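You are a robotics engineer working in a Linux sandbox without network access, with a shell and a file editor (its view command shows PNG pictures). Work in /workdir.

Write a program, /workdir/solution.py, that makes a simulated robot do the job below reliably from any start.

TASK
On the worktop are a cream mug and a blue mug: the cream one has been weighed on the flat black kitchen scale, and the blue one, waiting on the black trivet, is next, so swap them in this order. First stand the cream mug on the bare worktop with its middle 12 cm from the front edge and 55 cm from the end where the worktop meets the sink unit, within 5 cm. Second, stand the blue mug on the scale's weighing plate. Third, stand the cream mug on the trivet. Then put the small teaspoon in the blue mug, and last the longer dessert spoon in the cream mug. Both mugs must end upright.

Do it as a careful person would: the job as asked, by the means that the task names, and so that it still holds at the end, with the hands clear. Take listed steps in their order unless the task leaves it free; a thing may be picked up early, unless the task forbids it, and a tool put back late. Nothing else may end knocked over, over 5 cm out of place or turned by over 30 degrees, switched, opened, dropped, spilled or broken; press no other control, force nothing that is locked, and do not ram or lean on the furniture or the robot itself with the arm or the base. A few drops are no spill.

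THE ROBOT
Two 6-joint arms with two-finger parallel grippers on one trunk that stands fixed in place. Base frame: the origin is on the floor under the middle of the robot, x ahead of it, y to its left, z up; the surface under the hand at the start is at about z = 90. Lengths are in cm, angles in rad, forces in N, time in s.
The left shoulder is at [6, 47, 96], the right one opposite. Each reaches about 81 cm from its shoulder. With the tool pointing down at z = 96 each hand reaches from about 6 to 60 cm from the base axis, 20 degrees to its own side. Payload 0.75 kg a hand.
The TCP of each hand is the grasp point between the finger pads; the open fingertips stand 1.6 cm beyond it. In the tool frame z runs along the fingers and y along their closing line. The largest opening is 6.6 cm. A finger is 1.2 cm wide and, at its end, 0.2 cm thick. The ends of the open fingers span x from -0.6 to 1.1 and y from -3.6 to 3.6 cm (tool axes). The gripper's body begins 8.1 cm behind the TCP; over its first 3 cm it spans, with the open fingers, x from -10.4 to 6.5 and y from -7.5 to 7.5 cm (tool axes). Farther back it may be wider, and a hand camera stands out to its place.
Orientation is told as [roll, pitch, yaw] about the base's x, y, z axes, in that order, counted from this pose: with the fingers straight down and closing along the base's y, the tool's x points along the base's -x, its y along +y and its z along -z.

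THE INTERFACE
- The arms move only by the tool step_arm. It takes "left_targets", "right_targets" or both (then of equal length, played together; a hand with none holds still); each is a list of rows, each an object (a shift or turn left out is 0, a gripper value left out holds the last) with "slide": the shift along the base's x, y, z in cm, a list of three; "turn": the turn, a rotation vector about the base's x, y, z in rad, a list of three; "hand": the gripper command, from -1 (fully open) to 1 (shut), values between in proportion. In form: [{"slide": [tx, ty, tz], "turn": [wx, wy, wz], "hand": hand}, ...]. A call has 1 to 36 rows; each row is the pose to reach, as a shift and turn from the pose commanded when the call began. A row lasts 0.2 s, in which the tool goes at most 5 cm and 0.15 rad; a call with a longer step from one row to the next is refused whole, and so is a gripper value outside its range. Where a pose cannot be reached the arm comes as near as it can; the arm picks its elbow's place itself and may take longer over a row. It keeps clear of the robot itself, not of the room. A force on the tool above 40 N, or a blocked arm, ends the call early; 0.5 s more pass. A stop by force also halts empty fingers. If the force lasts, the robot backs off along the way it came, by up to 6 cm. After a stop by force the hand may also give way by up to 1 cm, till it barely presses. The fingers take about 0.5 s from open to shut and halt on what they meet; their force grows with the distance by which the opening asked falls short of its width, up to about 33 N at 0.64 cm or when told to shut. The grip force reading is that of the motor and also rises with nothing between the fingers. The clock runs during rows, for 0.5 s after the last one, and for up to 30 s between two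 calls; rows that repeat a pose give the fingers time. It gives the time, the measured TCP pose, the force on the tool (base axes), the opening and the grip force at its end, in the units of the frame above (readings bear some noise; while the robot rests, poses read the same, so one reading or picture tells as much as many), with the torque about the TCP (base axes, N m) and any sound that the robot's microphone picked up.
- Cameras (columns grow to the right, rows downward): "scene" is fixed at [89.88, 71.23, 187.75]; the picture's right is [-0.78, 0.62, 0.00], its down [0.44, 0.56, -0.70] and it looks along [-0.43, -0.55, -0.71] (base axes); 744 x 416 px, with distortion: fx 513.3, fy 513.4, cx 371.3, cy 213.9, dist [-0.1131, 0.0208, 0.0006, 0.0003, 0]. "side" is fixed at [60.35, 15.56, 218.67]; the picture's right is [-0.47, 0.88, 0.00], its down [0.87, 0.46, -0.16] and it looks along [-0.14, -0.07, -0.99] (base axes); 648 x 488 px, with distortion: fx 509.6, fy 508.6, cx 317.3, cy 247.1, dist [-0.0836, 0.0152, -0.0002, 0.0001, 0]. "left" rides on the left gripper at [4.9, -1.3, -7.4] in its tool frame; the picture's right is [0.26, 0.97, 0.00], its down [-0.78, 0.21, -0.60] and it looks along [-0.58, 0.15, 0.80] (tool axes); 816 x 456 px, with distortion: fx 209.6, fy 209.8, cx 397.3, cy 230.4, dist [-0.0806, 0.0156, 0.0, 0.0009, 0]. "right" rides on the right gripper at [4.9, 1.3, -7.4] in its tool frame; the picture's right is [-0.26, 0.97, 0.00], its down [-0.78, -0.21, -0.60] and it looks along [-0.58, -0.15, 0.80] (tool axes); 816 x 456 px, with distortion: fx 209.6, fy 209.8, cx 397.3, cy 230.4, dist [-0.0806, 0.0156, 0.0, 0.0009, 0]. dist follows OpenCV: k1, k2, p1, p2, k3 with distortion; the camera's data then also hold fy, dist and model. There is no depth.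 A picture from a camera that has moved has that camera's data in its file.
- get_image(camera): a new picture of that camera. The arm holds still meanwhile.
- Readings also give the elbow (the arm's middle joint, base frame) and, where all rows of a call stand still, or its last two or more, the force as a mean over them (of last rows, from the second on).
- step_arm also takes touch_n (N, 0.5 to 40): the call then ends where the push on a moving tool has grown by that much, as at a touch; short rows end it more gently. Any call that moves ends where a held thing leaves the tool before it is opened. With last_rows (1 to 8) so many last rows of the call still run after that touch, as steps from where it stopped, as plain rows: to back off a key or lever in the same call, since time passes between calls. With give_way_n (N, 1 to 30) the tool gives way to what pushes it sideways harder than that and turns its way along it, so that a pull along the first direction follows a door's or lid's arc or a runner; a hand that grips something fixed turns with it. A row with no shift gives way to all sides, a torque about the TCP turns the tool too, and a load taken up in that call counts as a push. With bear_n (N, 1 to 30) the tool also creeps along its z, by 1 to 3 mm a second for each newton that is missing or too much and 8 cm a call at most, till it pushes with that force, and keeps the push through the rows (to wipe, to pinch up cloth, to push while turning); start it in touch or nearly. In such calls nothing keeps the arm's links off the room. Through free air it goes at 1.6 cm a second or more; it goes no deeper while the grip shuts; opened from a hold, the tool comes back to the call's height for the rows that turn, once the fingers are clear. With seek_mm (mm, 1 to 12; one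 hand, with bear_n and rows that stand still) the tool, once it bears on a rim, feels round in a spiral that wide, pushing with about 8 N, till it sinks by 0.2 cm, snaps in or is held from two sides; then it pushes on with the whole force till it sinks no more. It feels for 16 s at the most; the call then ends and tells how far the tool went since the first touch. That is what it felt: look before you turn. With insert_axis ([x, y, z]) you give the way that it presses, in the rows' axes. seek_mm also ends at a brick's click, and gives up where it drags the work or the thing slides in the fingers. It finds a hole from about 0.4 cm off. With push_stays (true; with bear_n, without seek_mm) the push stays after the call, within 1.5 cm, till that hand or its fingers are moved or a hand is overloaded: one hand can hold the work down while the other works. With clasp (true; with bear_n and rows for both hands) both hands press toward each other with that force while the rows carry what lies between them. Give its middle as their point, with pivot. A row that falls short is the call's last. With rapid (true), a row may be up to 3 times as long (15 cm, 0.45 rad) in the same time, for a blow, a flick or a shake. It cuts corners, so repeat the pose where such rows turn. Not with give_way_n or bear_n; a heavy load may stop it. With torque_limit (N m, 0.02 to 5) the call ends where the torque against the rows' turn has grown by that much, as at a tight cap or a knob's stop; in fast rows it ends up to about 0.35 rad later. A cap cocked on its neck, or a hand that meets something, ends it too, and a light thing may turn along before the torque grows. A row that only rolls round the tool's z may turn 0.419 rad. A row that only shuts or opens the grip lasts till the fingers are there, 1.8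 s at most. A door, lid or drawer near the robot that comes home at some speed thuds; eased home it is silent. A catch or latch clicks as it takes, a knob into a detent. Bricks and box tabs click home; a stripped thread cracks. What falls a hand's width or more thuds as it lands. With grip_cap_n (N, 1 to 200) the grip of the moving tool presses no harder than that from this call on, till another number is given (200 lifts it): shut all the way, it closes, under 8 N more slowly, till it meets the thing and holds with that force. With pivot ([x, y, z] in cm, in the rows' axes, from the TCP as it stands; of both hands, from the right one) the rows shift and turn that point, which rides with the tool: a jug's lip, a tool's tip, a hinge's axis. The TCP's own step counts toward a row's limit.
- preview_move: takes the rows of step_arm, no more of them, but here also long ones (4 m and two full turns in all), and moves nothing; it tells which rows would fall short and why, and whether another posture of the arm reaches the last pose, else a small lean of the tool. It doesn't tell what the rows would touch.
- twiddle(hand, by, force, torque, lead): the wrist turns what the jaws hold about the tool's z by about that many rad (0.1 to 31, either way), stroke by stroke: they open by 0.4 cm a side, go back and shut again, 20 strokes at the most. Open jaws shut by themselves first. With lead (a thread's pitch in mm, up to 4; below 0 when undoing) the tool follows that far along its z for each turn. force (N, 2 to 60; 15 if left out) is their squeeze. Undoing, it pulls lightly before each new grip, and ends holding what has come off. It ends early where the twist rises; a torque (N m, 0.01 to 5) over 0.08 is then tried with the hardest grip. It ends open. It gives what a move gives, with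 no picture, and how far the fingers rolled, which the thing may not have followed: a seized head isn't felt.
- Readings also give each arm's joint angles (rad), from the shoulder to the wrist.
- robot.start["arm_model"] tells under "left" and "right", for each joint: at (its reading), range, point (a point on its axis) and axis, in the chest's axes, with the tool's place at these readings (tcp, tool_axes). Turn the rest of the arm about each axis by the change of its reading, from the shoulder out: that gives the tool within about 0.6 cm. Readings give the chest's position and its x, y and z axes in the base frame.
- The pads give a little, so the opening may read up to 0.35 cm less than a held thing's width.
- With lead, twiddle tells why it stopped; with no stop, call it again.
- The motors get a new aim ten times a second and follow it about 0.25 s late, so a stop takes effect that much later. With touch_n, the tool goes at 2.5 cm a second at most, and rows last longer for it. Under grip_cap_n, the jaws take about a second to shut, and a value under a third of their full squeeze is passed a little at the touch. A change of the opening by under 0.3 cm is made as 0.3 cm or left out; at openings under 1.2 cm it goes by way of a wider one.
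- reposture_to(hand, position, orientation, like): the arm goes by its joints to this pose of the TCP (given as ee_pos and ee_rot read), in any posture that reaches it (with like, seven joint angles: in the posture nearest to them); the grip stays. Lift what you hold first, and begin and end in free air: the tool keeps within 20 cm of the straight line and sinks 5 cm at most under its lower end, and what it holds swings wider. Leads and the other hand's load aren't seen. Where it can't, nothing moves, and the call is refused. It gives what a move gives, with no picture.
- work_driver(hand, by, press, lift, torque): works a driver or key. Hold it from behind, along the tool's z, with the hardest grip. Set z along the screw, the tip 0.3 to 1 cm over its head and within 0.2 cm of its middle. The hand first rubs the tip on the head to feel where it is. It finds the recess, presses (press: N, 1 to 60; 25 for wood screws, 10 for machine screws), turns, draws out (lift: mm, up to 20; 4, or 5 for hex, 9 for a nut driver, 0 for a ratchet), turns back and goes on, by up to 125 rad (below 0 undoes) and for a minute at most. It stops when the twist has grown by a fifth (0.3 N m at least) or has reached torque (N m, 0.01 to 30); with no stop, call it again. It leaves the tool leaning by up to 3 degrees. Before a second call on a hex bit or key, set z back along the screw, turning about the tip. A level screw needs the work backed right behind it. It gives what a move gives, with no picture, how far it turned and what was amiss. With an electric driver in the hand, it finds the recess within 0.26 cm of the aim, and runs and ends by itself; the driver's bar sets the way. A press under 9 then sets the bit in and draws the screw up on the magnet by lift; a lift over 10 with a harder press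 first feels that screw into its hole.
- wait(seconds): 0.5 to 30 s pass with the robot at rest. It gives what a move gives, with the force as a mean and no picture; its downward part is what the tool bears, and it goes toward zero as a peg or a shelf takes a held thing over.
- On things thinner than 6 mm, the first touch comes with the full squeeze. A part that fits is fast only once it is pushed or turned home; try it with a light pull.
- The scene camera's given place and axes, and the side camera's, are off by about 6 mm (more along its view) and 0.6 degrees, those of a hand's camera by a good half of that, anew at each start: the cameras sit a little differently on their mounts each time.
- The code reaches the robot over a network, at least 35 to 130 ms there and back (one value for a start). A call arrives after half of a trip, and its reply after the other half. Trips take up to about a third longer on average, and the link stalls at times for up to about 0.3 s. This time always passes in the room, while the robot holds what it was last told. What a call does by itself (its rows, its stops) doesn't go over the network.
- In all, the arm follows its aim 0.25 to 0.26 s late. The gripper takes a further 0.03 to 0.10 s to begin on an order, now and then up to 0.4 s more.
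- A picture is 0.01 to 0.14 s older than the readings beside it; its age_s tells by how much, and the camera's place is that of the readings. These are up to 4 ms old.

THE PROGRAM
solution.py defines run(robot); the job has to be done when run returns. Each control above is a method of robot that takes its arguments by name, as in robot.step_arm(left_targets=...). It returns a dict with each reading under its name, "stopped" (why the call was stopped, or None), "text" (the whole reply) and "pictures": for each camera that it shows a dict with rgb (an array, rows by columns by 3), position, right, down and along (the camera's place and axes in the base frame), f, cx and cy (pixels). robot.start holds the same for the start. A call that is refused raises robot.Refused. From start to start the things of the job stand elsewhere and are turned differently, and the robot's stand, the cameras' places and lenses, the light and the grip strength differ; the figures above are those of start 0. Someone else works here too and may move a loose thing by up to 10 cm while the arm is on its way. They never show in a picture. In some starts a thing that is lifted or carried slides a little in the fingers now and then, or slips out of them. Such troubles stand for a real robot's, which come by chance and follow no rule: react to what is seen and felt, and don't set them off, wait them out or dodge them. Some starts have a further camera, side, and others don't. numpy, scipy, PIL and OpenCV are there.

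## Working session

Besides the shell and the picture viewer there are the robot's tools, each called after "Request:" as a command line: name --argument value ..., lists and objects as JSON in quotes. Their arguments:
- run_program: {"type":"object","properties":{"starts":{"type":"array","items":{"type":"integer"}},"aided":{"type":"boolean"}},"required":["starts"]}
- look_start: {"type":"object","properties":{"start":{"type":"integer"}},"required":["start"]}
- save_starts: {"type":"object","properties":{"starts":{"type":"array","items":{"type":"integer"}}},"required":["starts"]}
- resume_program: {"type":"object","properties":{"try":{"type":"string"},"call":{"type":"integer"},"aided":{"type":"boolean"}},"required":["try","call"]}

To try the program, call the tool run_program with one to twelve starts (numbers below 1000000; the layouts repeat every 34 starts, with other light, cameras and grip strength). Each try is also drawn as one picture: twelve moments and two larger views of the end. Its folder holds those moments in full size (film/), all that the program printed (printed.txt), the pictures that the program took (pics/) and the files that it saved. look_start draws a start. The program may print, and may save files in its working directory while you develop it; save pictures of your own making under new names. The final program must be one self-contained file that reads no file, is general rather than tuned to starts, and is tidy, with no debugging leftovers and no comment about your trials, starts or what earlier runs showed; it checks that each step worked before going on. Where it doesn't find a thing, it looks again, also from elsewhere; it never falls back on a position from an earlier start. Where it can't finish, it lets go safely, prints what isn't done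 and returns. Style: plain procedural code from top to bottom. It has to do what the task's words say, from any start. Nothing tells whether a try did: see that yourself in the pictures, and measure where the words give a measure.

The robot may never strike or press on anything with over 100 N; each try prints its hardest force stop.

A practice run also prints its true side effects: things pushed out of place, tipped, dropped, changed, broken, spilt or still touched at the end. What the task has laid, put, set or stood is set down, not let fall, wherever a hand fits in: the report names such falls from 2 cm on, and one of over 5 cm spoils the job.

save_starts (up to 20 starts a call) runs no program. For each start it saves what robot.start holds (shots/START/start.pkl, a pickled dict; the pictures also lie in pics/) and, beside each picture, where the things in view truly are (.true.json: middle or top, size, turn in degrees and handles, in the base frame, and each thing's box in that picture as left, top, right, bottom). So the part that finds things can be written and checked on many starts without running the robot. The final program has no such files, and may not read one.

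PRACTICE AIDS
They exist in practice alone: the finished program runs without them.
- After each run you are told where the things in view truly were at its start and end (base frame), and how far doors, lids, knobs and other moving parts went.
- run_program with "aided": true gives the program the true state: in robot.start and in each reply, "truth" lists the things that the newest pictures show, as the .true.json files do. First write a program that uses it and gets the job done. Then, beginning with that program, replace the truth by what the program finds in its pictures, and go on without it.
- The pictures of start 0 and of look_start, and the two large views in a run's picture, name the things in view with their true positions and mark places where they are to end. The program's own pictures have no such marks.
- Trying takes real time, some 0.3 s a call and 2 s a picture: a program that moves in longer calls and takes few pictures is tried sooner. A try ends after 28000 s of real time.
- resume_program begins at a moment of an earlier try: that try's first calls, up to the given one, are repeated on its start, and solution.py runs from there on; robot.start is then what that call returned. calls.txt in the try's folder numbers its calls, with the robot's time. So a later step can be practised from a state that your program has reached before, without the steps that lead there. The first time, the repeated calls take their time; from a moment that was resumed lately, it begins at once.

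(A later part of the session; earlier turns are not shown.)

```bash
cd /workdir; wc -l src/*.py; cat src/a_head.py src/b_geom.py src/c_arm.py
```

```text
   50 src/a_head.py
  227 src/b_geom.py
  335 src/c_arm.py
  373 src/d_see.py
  478 src/e_job.py
 1463 total
"""Swap two mugs between a kitchen scale and a trivet, then put a spoon in each.

The speckle of the worktop serves as a map: every hand picture is matched to it, which
gives the true pose of the hand and calibrates the arm. Things are found by fitting their
shapes to the pictures. Mugs are carried by a pinch on the rim, spoons by the handle's end.
Lengths are in cm and angles in rad, in the base frame.
"""
import re

import cv2
import numpy as np
from scipy.ndimage import maximum_filter1d
from scipy.optimize import least_squares
from scipy.spatial.transform import Rotation

HANDS = ("left", "right")
UP = np.array([0.0, 0.0, 1.0])
TOP = 90.0                          # height of the worktop
AREA = (14, 92, -70, 76)            # mapped part of its plane: x from, x to, y from, y to
CELL = 0.2                          # cell size of the speckle map

JOINTS = [0, 1, 3, 4, 5, 6]         # the readings that belong to real joints
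TOOL_DOWN = np.diag([-1.0, 1.0, -1.0])
FULL_OPENING = 6.6
FINGERTIP = 1.6                     # how far the fingers stand beyond the grasp point
FINGER_OUTLINE = np.array([[0.94, 4.32, -0.5], [0.52, 3.33, 1.6], [-0.45, 3.3, 1.6], [-0.82, 3.3, -0.5]])
FINGER = np.array([[[0.8, -0.15, 1.8], [-0.8, -0.15, 1.8], [-0.8, 0.5, 1.8], [0.8, 0.5, 1.8]],
                   [[2.9, -0.15, -8.5], [-3.8, -0.15, -8.5], [-3.8, 4.6, -8.5], [2.9, 4.6, -8.5]]])     # as a wedge
GRIPPER = np.array([[0, -3.5, -4.5, 2.0], [0, 3.5, -4.5, 2.0], [0, -5.5, -9.6, 2.4], [0, 5.5, -9.6, 2.4],
                    [4.9, 0, -8.3, 2.8], [-7.6, 0, -10.5, 3.2], [-11, 0, -13.5, 3.6], [-3, 0, -10, 2.6], [0, 0, -15, 3.5],
                    [0, 0, -20, 3.5], [0, 0, 0, 1.6]])         # as balls: x, y, z in the tool frame, radius
SAFE_HEIGHT = 114.0                 # at which a hand clears the mugs and the spoons in them

MUGS = ("cream mug", "blue mug")
MUG_RADIUS, MUG_WALL, MUG_HEIGHT, MUG_FLOOR, MUG_HANDLE = 3.9, 0.4, 9.5, 1.0, 7.7
MUG_MIDDLE = 0.9                    # from its axis toward its handle
STANDS = ("scale", "trivet")
STAND_HEIGHT = 1.8
CARRYING_HEIGHT = 94.2              # of a mug's foot
SCALE_BODY = np.array([[-12.8, -8.5], [9.2, 8.5]])             # corners, from the middle of its plate
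TRIVET_RADIUS = 9.0
SPOONS = {"dessert spoon": 18.9, "teaspoon": 14.0}             # their lengths
SPOON_GRIP = 11.8                   # from the tip of the bowl
PARKING = (12.0, 55.0)              # from the front edge and from the sink end


class Trouble(Exception):
    """A step cannot be done."""


# ---------------------------------------------------------------- geometry and cameras

def turn(vector):
    return Rotation.from_rotvec(vector).as_matrix()


def turn_of(matrix):
    return Rotation.from_matrix(matrix).as_rotvec()


def level(angle):
    """Level unit vector(s) at this heading."""
    return np.stack([np.cos(angle), np.sin(angle), np.zeros_like(angle)], -1)


def wrap(angle):
    return (angle + np.pi) % (2 * np.pi) - np.pi


def at_height(xy, z):
    xy = np.asarray(xy, float)[..., :2]
    return np.concatenate([xy, np.full(xy.shape[:-1] + (1,), z)], -1)


def length(vectors):
    return np.linalg.norm(vectors, axis=-1)


def unit(vectors):
    return vectors / length(vectors)[..., None]


def blur(image, sigma):
    return cv2.GaussianBlur(image, (0, 0), sigma)


def sample(image, pixels):
    """Values of an image at an array of (column, row) positions."""
    grid = pixels.reshape(len(pixels), -1, 2).astype(np.float32)
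    values = cv2.remap(image, grid, None, cv2.INTER_LINEAR, borderMode=cv2.BORDER_REPLICATE)
    return values.reshape(pixels.shape[:-1] + image.shape[2:])


def climb(score, guesses, spread, rounds=7, tries=150):
    """Maximise a vectorised score by a narrowing random search from some guesses. Gives the place and its score."""
    random = np.random.default_rng(0)
    best, spread = np.atleast_2d(guesses), np.array(spread, float)
    for _ in range(rounds):
        around = np.resize(best, (tries + 8 * len(best), len(spread)))
        trials = np.r_[best, around + spread * random.standard_normal(around.shape)]
        scores = score(trials)
        best, spread = trials[np.argsort(-scores)[:len(best) // 3 + 1]], spread * 0.6
    return best[0], scores.max()


def camera_of(picture):
    u, _, vt = np.linalg.svd(np.array([picture["right"], picture["down"], picture["along"]], float))
    return {"rgb": np.ascontiguousarray(picture["rgb"], np.uint8), "axes": u @ vt,
            "position": np.array(picture["position"], float),
            "focal": np.array([picture["f"], picture.get("fy", picture["f"])], float),
            "centre": np.array([picture["cx"], picture["cy"]], float),
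            "dist": np.array(picture.get("dist", np.zeros(5)), float)}


def shifted(camera, change):
    """The camera turned by change[:3] and moved by change[3:]."""
    return dict(camera, axes=camera["axes"] @ turn(change[:3]).T, position=camera["position"] + change[3:])


def project(camera, points):
    local = (points - camera["position"]) @ camera["axes"].T
    depth = np.maximum(local[..., 2], 1e-3)
    x, y = local[..., 0] / depth, local[..., 1] / depth
    k1, k2, p1, p2, k3 = camera["dist"]
    r2 = np.minimum(x * x + y * y, 9.0)
    gain = 1 + r2 * (k1 + r2 * (k2 + r2 * k3))
    bent = np.stack([x * gain + 2 * p1 * x * y + p2 * (r2 + 2 * x * x),
                     y * gain + 2 * p2 * x * y + p1 * (r2 + 2 * y * y)], -1)
    return np.clip(bent * camera["focal"] + camera["centre"], -3000, 3000)


def in_picture(camera, pixels):
    rows, columns = camera["rgb"].shape[:2]
    return ((pixels > 1) & (pixels < [columns - 2, rows - 2])).all(-1)


def on_worktop(position, rays):
    return position[:2] + rays[..., :2] * (TOP - position[2]) / np.minimum(rays[..., 2:], -1e-3)


def grid_of(box, cell, z):
    """Middles of the cells of a level box; rows run along x and columns along y."""
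    xs = np.arange(box[0] + cell / 2, box[1], cell)
    ys = np.arange(box[2] + cell / 2, box[3], cell)
    return at_height(np.stack(np.meshgrid(xs, ys, indexing="ij"), -1), z)


def gray_of(camera):
    return cv2.cvtColor(camera["rgb"], cv2.COLOR_RGB2GRAY).astype(np.float32)


# ---------------------------------------------------------------- true camera poses from the speckle

def speckle(camera, box):
    """The fine pattern of the worktop as seen from above, at unit contrast; zero out of view."""
    pixels = project(camera, grid_of(box, CELL / 2, TOP))
    image = cv2.resize(sample(gray_of(camera), pixels), None, fx=0.5, fy=0.5, interpolation=cv2.INTER_AREA)
    fine = blur(image, 0.6) - blur(image, 2.0)
    return fine / np.sqrt(blur(fine * fine, 3) + 0.7) * in_picture(camera, pixels[::2, ::2])


def speckle_matches(camera, chart, search, box, step=3.0):
    """Patches of a picture: where its pose puts them, where the map has them, and how well they match."""
    pattern = speckle(camera, box)
    size, margin, stride = round(5.0 / CELL), round(search / CELL), round(step / CELL)
    chart = np.pad(chart, margin)[round((box[0] - AREA[0]) / CELL):, round((box[2] - AREA[2]) / CELL):]
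    found = []
    for i in range(0, pattern.shape[0] - size, stride):
        for j in range(0, pattern.shape[1] - size, stride):
            patch = pattern[i:i + size, j:j + size]
            if patch.std() < 0.6 or not patch.all():
                continue
            window = chart[i:i + size + 2 * margin, j:j + size + 2 * margin]
            fit = cv2.matchTemplate(window, patch, cv2.TM_CCORR) / (patch.size * patch.std())
            _, peak, _, (column, row) = cv2.minMaxLoc(fit)
            if peak < 0.36 or min(row, column) == 0 or max(row, column) == 2 * margin:
                continue
            near = fit[row - 1:row + 2, column - 1:column + 2]
            skew = (near[2, 0] + near[0, 2] - near[2, 2] - near[0, 0]) / 4
            bend = np.array([[2 * peak - near[0, 1] - near[2, 1], skew], [skew, 2 * peak - near[1, 0] - near[1, 2]]])
            if np.linalg.eigvalsh(bend)[0] < 0.06 * peak:
                continue
            fraction = np.linalg.solve(bend, [near[2, 1] - near[0, 1], near[1, 2] - near[1, 0]]) / 2
            seen = np.array([box[0], box[2]]) + (np.array([i, j]) + size / 2) * CELL
            found.append([*seen, *(seen + (np.array([row, column]) - margin + fraction) * CELL), peak])
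    found = np.array(found).reshape(-1, 5)
    return found[:, :2], found[:, 2:4], found[:, 4]


def box_seen(camera):
    """The part of the map that is near enough to a camera for its speckle to show."""
    x, y = np.round(camera["position"][:2])
    reach = 200 if camera["position"][2] > TOP + 60 else 45
    return max(AREA[0], x - reach), min(AREA[1], x + reach), max(AREA[2], y - reach), min(AREA[3], y + reach)


def slant_noise(rays):
    """Relative uncertainty of a point on the worktop that is seen along these rays."""
    return (0.6 + 0.25 * (length(rays) / rays[:, 2]) ** 2)[:, None]


def register(camera, chart, searches):
    """The camera at the pose where its picture matches the map, or None."""
    random = np.random.default_rng(0)
    prior = 1 / np.repeat([0.08, 1.5], 3)
    change = np.zeros(6)
    for search in searches:
        current = shifted(camera, change)
        seen, true, quality = speckle_matches(current, chart, search, box_seen(camera))
        if len(seen) < 6:
            return None
        rays = at_height(seen, TOP) - current["position"]
        noise, rays = slant_noise(rays), rays @ turn(change[:3])

        def miss(x):
            return (on_worktop(camera["position"] + x[3:], rays @ turn(x[:3]).T) - true) / noise

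        error = miss(change)
        slope = np.stack([(miss(change + 1e-4 * v) - error) / 1e-4 for v in np.eye(6)], -1)
        triples = random.choice(len(seen), (400, 3), p=quality ** 4 / (quality ** 4).sum())
        a, b = slope[triples].reshape(-1, 6, 6) / 0.1, error[triples].reshape(-1, 6, 1) / 0.1
        steps = -np.linalg.solve(a.mT @ a + np.diag(prior ** 2), a.mT @ b + (prior ** 2 * change)[:, None])[..., 0]
        tolerance = 0.15 + 0.05 * search
        left = length(error + np.einsum("nij,kj->kni", slope, steps))
        best = np.argmax(np.maximum(1 - (left / tolerance) ** 2, 0) @ quality)
        good, change = left[best] < tolerance, change + steps[best]
        for _ in range(2):
            fit = least_squares(lambda x: np.r_[miss(x)[good].ravel() / 0.05, x * prior], change, loss="soft_l1")
            change = fit.x
            good = length(miss(change)) < tolerance
    if good.sum() < max(12, 0.5 * len(good)):
        return None
    return dict(shifted(camera, change), doubt=4 * np.linalg.inv(fit.jac.T @ fit.jac))


def adjust_together(given, tools):
    """Poses of all cameras at which their views of the worktop agree and stray least from those given."""
    changes = {name: np.zeros(6) for name in given}
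    for searches in ((6, 1.6), (0.8,)):
        scene = shifted(given["scene"], changes["scene"])
        chart, pairs = speckle(scene, AREA), {}
        for name in sorted(set(given) - {"scene"}):
            camera = register(shifted(given[name], changes[name]), chart, searches)
            if camera is None:
                continue
            changes[name] = np.r_[turn_of(camera["axes"].T @ given[name]["axes"]),
                                  camera["position"] - given[name]["position"]]
            seen, true, _ = speckle_matches(camera, chart, 0.8, box_seen(camera), 3.0 if name in tools else 5.0)
            good = length(seen - true) < 0.35
            own = at_height(seen[good], TOP) - camera["position"]
            other = at_height(true[good], TOP) - scene["position"]
            pairs[name] = own @ turn(changes[name][:3]), other @ turn(changes["scene"][:3]), 0.03 * slant_noise(own)
        names = ["scene", *pairs]

        def misses(vector):
            trial = dict(zip(names, vector.reshape(-1, 6)))
            place = {name: given[name]["position"] + trial[name][3:] for name in names}
            size = (place["scene"][2] - TOP) / (scene["position"][2] - TOP)
            parts = []
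            for name, (own, other, noise) in pairs.items():
                gap = (on_worktop(place[name], own @ turn(trial[name][:3]).T)
                       - on_worktop(place["scene"], other @ turn(trial["scene"][:3]).T))
                parts.append((gap / noise / size).ravel())
            for name, x in trial.items():
                if name in tools:
                    lever = tools[name] - given[name]["position"]
                    parts += [x[:3] / 0.05, (x[3:] + turn(x[:3]) @ lever - lever) / 0.4]
                else:
                    parts += [x[:3] / 0.007, given[name]["axes"] @ x[3:] / [0.5, 0.5, 0.9]]
            return np.concatenate(parts)

        fit = least_squares(misses, np.concatenate([changes[name] for name in names]), loss="soft_l1", f_scale=2,
                            x_scale=np.tile(np.repeat([0.01, 1], 3), len(names)))
        changes.update(zip(names, fit.x.reshape(-1, 6)))
    return {name: shifted(given[name], changes[name]) for name in names}


# ---------------------------------------------------------------- the arms

def new_arm(start, hand):
    """Model and state of an arm.

    errors holds six joint offsets and the turn and shift of the camera on its mount, then a shift of the map.
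    grip is the true grasp point in the frame of the tool that carries the camera.
    """
    model, chest = start["arm_model"][hand], np.array(start["chest position"], float)
    axes = np.array(model["axis"], float)[JOINTS]
    arm = {"at": np.array(model["at"])[JOINTS], "range": np.array(model["range"])[JOINTS],
           "axes": axes / length(axes)[:, None], "points": np.array(model["point"])[JOINTS] + chest,
           "tcp": np.array(model["tcp"]) + chest,
           "tool": Rotation.from_matrix(np.array(model["tool_axes"]).T).as_matrix(),
           "errors": np.zeros(15), "doubt": np.diag(np.repeat([0.012, 0.05, 0.006, 0.3, 0.3], 3) ** 2),
           "grip": np.zeros(3), "fingertips": [], "lag bias": np.zeros((2, 6)), "load": 0.0, "adrift": 0}
    arm["shoulder"] = arm["points"][1]
    take_reading(arm, start, hand)
    arm["command"] = arm["joints"] + lag_limits(arm, arm["joints"]).mean(0)
    camera = camera_of(start["pictures"][hand])
    position, rotation = chain(arm, arm["joints"])[:2]
    arm["mount"] = rotation.T @ (camera["position"] - position), camera["axes"] @ rotation
    return arm


def take_reading(arm, reply, hand):
    arm["joints"] = np.array(reply[hand + "_joint angles"], float)[JOINTS]
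    arm["opening"] = reply[hand + "_width"]


def chain(arm, joints):
    """Position and rotation of the tool, and axes and points of the joints, by the nominal model."""
    rotation, shift, axes, points = np.eye(3), np.zeros(3), [], []
    for axis, point, step in zip(arm["axes"], arm["points"], turn(arm["axes"] * (joints - arm["at"])[:, None])):
        axes.append(rotation @ axis)
        points.append(rotation @ point + shift)
        shift, rotation = shift + rotation @ (point - step @ point), rotation @ step
    return rotation @ arm["tcp"] + shift, rotation @ arm["tool"], np.array(axes), np.array(points)


def true_chain(arm, joints, point):
    """As chain, but calibrated, and for a given point of the tool."""
    errors = arm["errors"]
    position, rotation, axes, points = chain(arm, joints + errors[:6])
    position = position + rotation @ errors[9:12] + errors[12:]
    rotation = rotation @ turn(errors[6:9])
    return position + rotation @ point, rotation, axes, points


def pose(arm):
    """True position of the grasp point and true rotation of the tool."""
    return true_chain(arm, arm["joints"], arm["grip"])[:2]


def solve(arm, position, rotation, joints):
    """Joint readings near the given ones that put the grasp point at this pose, and by how much they miss it.

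    A nearly straight wrist would have to whirl to swing sideways; there the forearm stays unrolled instead.
    """
    for _ in range(40):
        here, turned, axes, points = true_chain(arm, joints, arm["grip"])
        bent, sideways = np.clip(abs(joints[4]) / 0.3 - 0.6, 0, 1), np.cross(axes[4], axes[5])
        basis = 20 * np.array([axes[4], axes[5], np.copysign(bent, sideways @ axes[3]) * sideways])
        miss = np.r_[position - here, basis @ turn_of(rotation @ turned.T)]
        slope = np.vstack([np.cross(axes, here - points).T, basis @ axes.T])
        miss[5] -= 20 * (1 - bent) * joints[3]
        slope[5, 3] += 20 * (1 - bent)
        if length(miss) < 0.01:
            break
        change = np.linalg.solve(slope.T @ slope + np.diag([0.5, 0.5, 0.5, 8, 0.5, 8]), slope.T @ miss)
        joints = np.clip(joints + np.clip(change, -0.3, 0.3), *joint_limits(arm))
    return joints, max(length(miss[:3]), length(miss[3:]) / 4)


def joint_limits(arm):
    """Limits with a margin. The elbow keeps a bend, as friction reads as a large force on a stretched arm."""
    low, high = arm["range"][:, 0] + 0.02, arm["range"][:, 1] - 0.02
    low[2] = 0.8
    return low, high


def heading_to(arm, point):
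    return np.arctan2(point[1] - arm["shoulder"][1], point[0] - arm["shoulder"][0])


def reach_to(arm, point):
    return length(point[:2] - arm["shoulder"][:2])


def facing(arm, point, tilt, roll=0.0):
    """Rotation of a tool at this point whose fingers lean outward by tilt from straight down."""
    return turn(UP * heading_to(arm, point)) @ turn([0, -tilt, 0]) @ turn(UP * roll) @ TOOL_DOWN


def posture(arm, position, rotation):
    """Joint readings for a pose, with the elbow up and the forearm unrolled, and their miss."""
    heading = heading_to(arm, position)
    local = turn(-UP * heading) @ rotation
    tilt = np.arctan2(local[0, 2], -local[2, 2])
    roll = turn_of(turn([0, tilt, 0]) @ local @ TOOL_DOWN)[2]
    sign = np.sign(arm["axes"][:, 2])
    guess = np.array([heading * sign[0], 0.2, 1.3, 0, np.pi - 1.5 - tilt, roll * sign[5]])
    guess[3:] -= arm["errors"][3:6]
    return solve(arm, position, rotation, guess)


def can_reach(arm, position, rotation):
    return posture(arm, position, rotation)[1] < 0.15


def lag_limits(arm, joints):
    """How far each joint's command must lead it to move it backward (row 0) or forward (row 1).

    Friction holds the shoulder and the elbow back in proportion to the weight that they lift.
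    """
    position, _, _, points = chain(arm, joints)
    tool, elbow, wrist = (reach_to(arm, point) for point in (position, points[2], points[4]))
    elbow = np.copysign(elbow, joints[1] + 0.2)
    limits = np.array([[-1.5, -0.75 * (tool + wrist) / 2, -0.62 * ((tool + wrist) / 2 - elbow), -3, -5, -5],
                       [1.5, 2, 1, 3, 5, 5]])
    limits[:, [1, 2, 4]] -= arm["load"] * np.array([[0.25], [0.1]]) * [tool, tool - elbow, 3 * (tool - wrist)]
    return limits / 1000 + arm["lag bias"]


def path_to(arm, position, rotation, speed):
    """Joint readings, one set a row, on an easy way round the shoulder to a pose."""
    start, here = arm["joints"], pose(arm)[0]
    goal = posture(arm, position, rotation)[0]
    swing = turn_of(rotation @ pose(arm)[1].T)
    count = int(1.5 * max(length(position - here) / speed, np.abs(goal - start).max() / (0.06 * speed),
                          length(swing) / (0.035 * speed))) + 1
    first, last = (np.array([heading_to(arm, p), reach_to(arm, p), p[2]]) for p in (here, position))
    path = []
    for share in (1 - np.cos(np.linspace(0, np.pi, count + 1)[1:-1])) / 2:
        heading, reach, z = first + share * (last - first)
        between = start + share * (goal - start)
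        point = at_height(arm["shoulder"] + reach * level(heading), z)
        path.append(solve(arm, point, true_chain(arm, between, arm["grip"])[1], between)[0])
    return path + [goal]


def commands_for(arm, path):
    """Joint commands that make the soft joints follow a path."""
    commands, before = [], arm["joints"]
    lag = np.clip(arm["command"] - before, *(lag_limits(arm, before) + [[-0.006], [0.006]]))
    for joints in path:
        limits, change = lag_limits(arm, joints), joints - before
        moving = np.abs(change) > 0.002
        lag = np.where(moving, np.where(change > 0, limits[1], limits[0]), lag)
        before = np.where(moving, joints, before)
        commands.append(before + lag)
    return commands + commands[-1:]


def step(world, hand, rows):
    """Play rows on one arm and note the readings. Gives the reply."""
    reply, arm = world["robot"].step_arm(**{hand + "_targets": rows}), world["arms"][hand]
    for name in HANDS:
        take_reading(world["arms"][name], reply, name)
    if reply["stopped"]:
        arm["command"], arm["adrift"] = arm["joints"], 2
    return reply


def play(world, hand, commands):
    """Send joint commands as rows of an allowed length. Gives why the arm stopped early, or None."""
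    arm = world["arms"][hand]
    queue = [arm["command"]]
    for command in commands:
        (p0, r0), (p1, r1) = chain(arm, queue[-1])[:2], chain(arm, command)[:2]
        parts = int(max(length(p1 - p0) / 4.5, length(turn_of(r1 @ r0.T)) / 0.135)) + 1
        queue += list(np.linspace(queue[-1], command, parts + 1)[1:])
    for first in range(1, len(queue), 36):
        origin, base = chain(arm, arm["command"])[:2]
        part = queue[first:first + 36]
        arm["command"] = part[-1]
        reply = step(world, hand, [{"slide": (p - origin).tolist(), "turn": turn_of(r @ base.T).tolist()}
                                   for p, r, _, _ in (chain(arm, command) for command in part)])
        short = re.search(r"out of reach.*?row (\d+)", reply["text"])
        if short and not reply["stopped"]:
            arm["command"], arm["adrift"] = part[min(int(short[1]), len(part)) - 1], 1
        if short or reply["stopped"]:
            return reply["stopped"] or "fell short"
    return None


def follow(world, hand, path, free):
    """Run along a path. Gives why the arm stopped early, or None.

    Where a free move ends tells how the joints lag or, after a stop, what the robot takes to be commanded.
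    """
    arm = world["arms"][hand]
    approach = path[-1] - ([arm["joints"]] + path)[int(0.6 * len(path))]
    stopped = play(world, hand, commands_for(arm, path))
    if stopped or not free:
        return stopped
    if arm["adrift"]:
        arm["command"], arm["adrift"] = arm["command"] + arm["joints"] - path[-1], arm["adrift"] - 1
        return None
    surprise = np.clip(arm["command"] - arm["joints"] - lag_limits(arm, arm["joints"]), -0.015, 0.015)
    for joint in (0, 1, 2, 4):
        if abs(approach[joint]) > 0.002:
            side = int(approach[joint] > 0)
            arm["lag bias"][side, joint] += 0.7 * surprise[side, joint]
    return None


def move(world, hand, position, rotation, speed=3.5, within=None, free=True):
    """Bring the grasp point to a true pose; with within, correct till it is that near.

    free is False where the way may end against something. An arm that fell short of a row, or that friction
    has stopped far out, goes on more slowly. Gives why the arm stopped early, or None.
    """
    arm = world["arms"][hand]
    for _ in range(4):
        stopped = follow(world, hand, path_to(arm, position, rotation, speed), free)
        if stopped == "fell short" or stopped and "force" in stopped and arm["joints"][2] < 1.1 and speed > 0.6:
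            speed /= 2
        elif stopped or within is None or length(pose(arm)[0] - position) < within:
            break
    return stopped


def ease(world, hand):
    """Leave an arm where it is, but stop it from pushing on what it touches."""
    arm = world["arms"][hand]
    play(world, hand, [arm["joints"] + [0.6, 0.4] @ lag_limits(arm, arm["joints"])])


def set_opening(world, hand, *openings):
    """Take the fingers through these openings. If they are cut short, the arm eases its push and they go on."""
    for _ in range(4):
        reply = step(world, hand, [{"hand": 1 - 2 * opening / FULL_OPENING} for opening in openings])
        if not reply["stopped"] and world["arms"][hand]["opening"] > openings[-1] - 0.6:
            return
        ease(world, hand)
        openings = openings[-1:]
    raise Trouble(f"the fingers of the {hand} hand are stuck")


def grasp(world, hand):
    """Shut the fingers and note where. Tells whether they hold something."""
    arm = world["arms"][hand]
    set_opening(world, hand, 0)
    arm["taken at"] = pose(arm)
    return holds(arm)


def holds(arm):
    """Whether the fingers are shut on something as thin as a rim or a handle."""
    return 0.15 < arm["opening"] < 1.8


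# ---------------------------------------------------------------- taking pictures

def hand_view(world, hand, picture):
    """A hand camera's picture with its true pose. A match with the map also improves the arm's calibration."""
    arm = world["arms"][hand]
    position, rotation, axes, points = true_chain(arm, arm["joints"], arm["mount"][0])
    expected = dict(camera_of(picture), position=position, axes=arm["mount"][1] @ rotation.T, hand=hand)
    camera = (register(expected, world["map"], (1.6, 0.8)) if arm.get("calibrated") else None) \
        or register(expected, world["map"], (6, 1.6, 0.8))
    if camera is not None:
        lever = position - true_chain(arm, arm["joints"], np.zeros(3))[0]
        slope = np.block([[axes.T, rotation, np.zeros((3, 6))],
                          [np.cross(axes, position - points).T, np.cross(rotation.T, lever).T, rotation, np.eye(3)]])
        surprise = np.r_[turn_of(camera["axes"].T @ expected["axes"]), camera["position"] - position]
        doubt = arm["doubt"] + np.diag(np.repeat([0.001, 0.003, 0.002, 0.01, 0.05], 3) ** 2)
        noise = camera["doubt"] + np.diag(np.repeat([0.001, 0.03], 3) ** 2)
        gain = doubt @ slope.T @ np.linalg.inv(slope @ doubt @ slope.T + noise)
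        arm["errors"], arm["doubt"] = arm["errors"] + gain @ surprise, doubt - gain @ slope @ doubt
        arm["calibrated"] = True
        position, rotation = true_chain(arm, arm["joints"], arm["mount"][0])[:2]
    camera = dict(expected, position=position, axes=arm["mount"][1] @ rotation.T, matched=camera is not None)
    if arm["opening"] > FULL_OPENING - 0.1 and len(arm["fingertips"]) < 7:
        find_fingertips(arm, camera)
    return camera


def find_fingertips(arm, camera):
    """Fit the outline of the open fingers, to learn where they are from the camera."""
    origin, rotation = true_chain(arm, arm["joints"], np.zeros(3))[:2]
    image = blur(np.log(gray_of(camera) + 8), 0.8)

    def contrast(shifts):
        total = 0
        for side in (-1, 1):
            corners = project(camera, (FINGER_OUTLINE * [1, side, 1] + shifts[:, None]) @ rotation.T + origin)
            runs = np.diff(corners, axis=1)[:, :, None]
            outward = side * runs[..., ::-1] * [-1, 1] / length(runs)[..., None]
            edge = corners[:, :-1, None] + runs * np.linspace(0.08, 0.92, 10)[:, None]
            total = total + np.tanh(sample(image, edge + outward) - sample(image, edge - outward)).mean((1, 2))
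        return total / 2

    shift, score = climb(contrast, [0.33, 0, 0.1], [0.35] * 3, 8, 500)
    if score > 0.3:
        arm["fingertips"].append(np.r_[shift, score])
        fits = np.array(arm["fingertips"])
        arm["grip"] = np.median(fits[fits[:, 3] > 0.85 * fits[:, 3].max(), :3], axis=0)


def look(world, name):
    """A new picture of a camera, with its true pose."""
    picture = world["robot"].get_image(camera=name)["pictures"][name]
    if name in HANDS:
        return prepared(world, hand_view(world, name, picture))
    return prepared(world, dict(world["fixed"][name], rgb=camera_of(picture)["rgb"]))


def look_round(world, *hands):
    """New pictures of these hands' cameras and of the fixed ones."""
    return [look(world, name) for name in (*hands, *world["fixed"])]


def speckle_map(cameras):
    patterns = np.array([speckle(camera, AREA) for camera in cameras])
    return (patterns.sum(0) / np.sqrt(np.maximum((patterns != 0).sum(0), 1) ** 1.75)).astype(np.float32)


def set_up(robot):
    """Calibrate the cameras and the arms from the first pictures. Gives the world and those views."""
    start = robot.start
    pictures = dict(start["pictures"])
    for name in ("scene", *HANDS):
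        if name not in pictures:
            pictures[name] = robot.get_image(camera=name)["pictures"][name]
    given = {name: camera_of(picture) for name, picture in pictures.items()}
    cameras = adjust_together(given, {hand: np.array(start[hand + "_ee_pos"]) for hand in HANDS})
    world = {"robot": robot, "fixed": {name: camera for name, camera in cameras.items() if name not in HANDS},
             "arms": {hand: new_arm(dict(start, pictures=pictures), hand) for hand in HANDS}, "things": {}}
    world["map"] = speckle_map(world["fixed"].values())
    views = [*world["fixed"].values(), *(hand_view(world, hand, pictures[hand]) for hand in HANDS)]
    return world, [prepared(world, view) for view in views]
```

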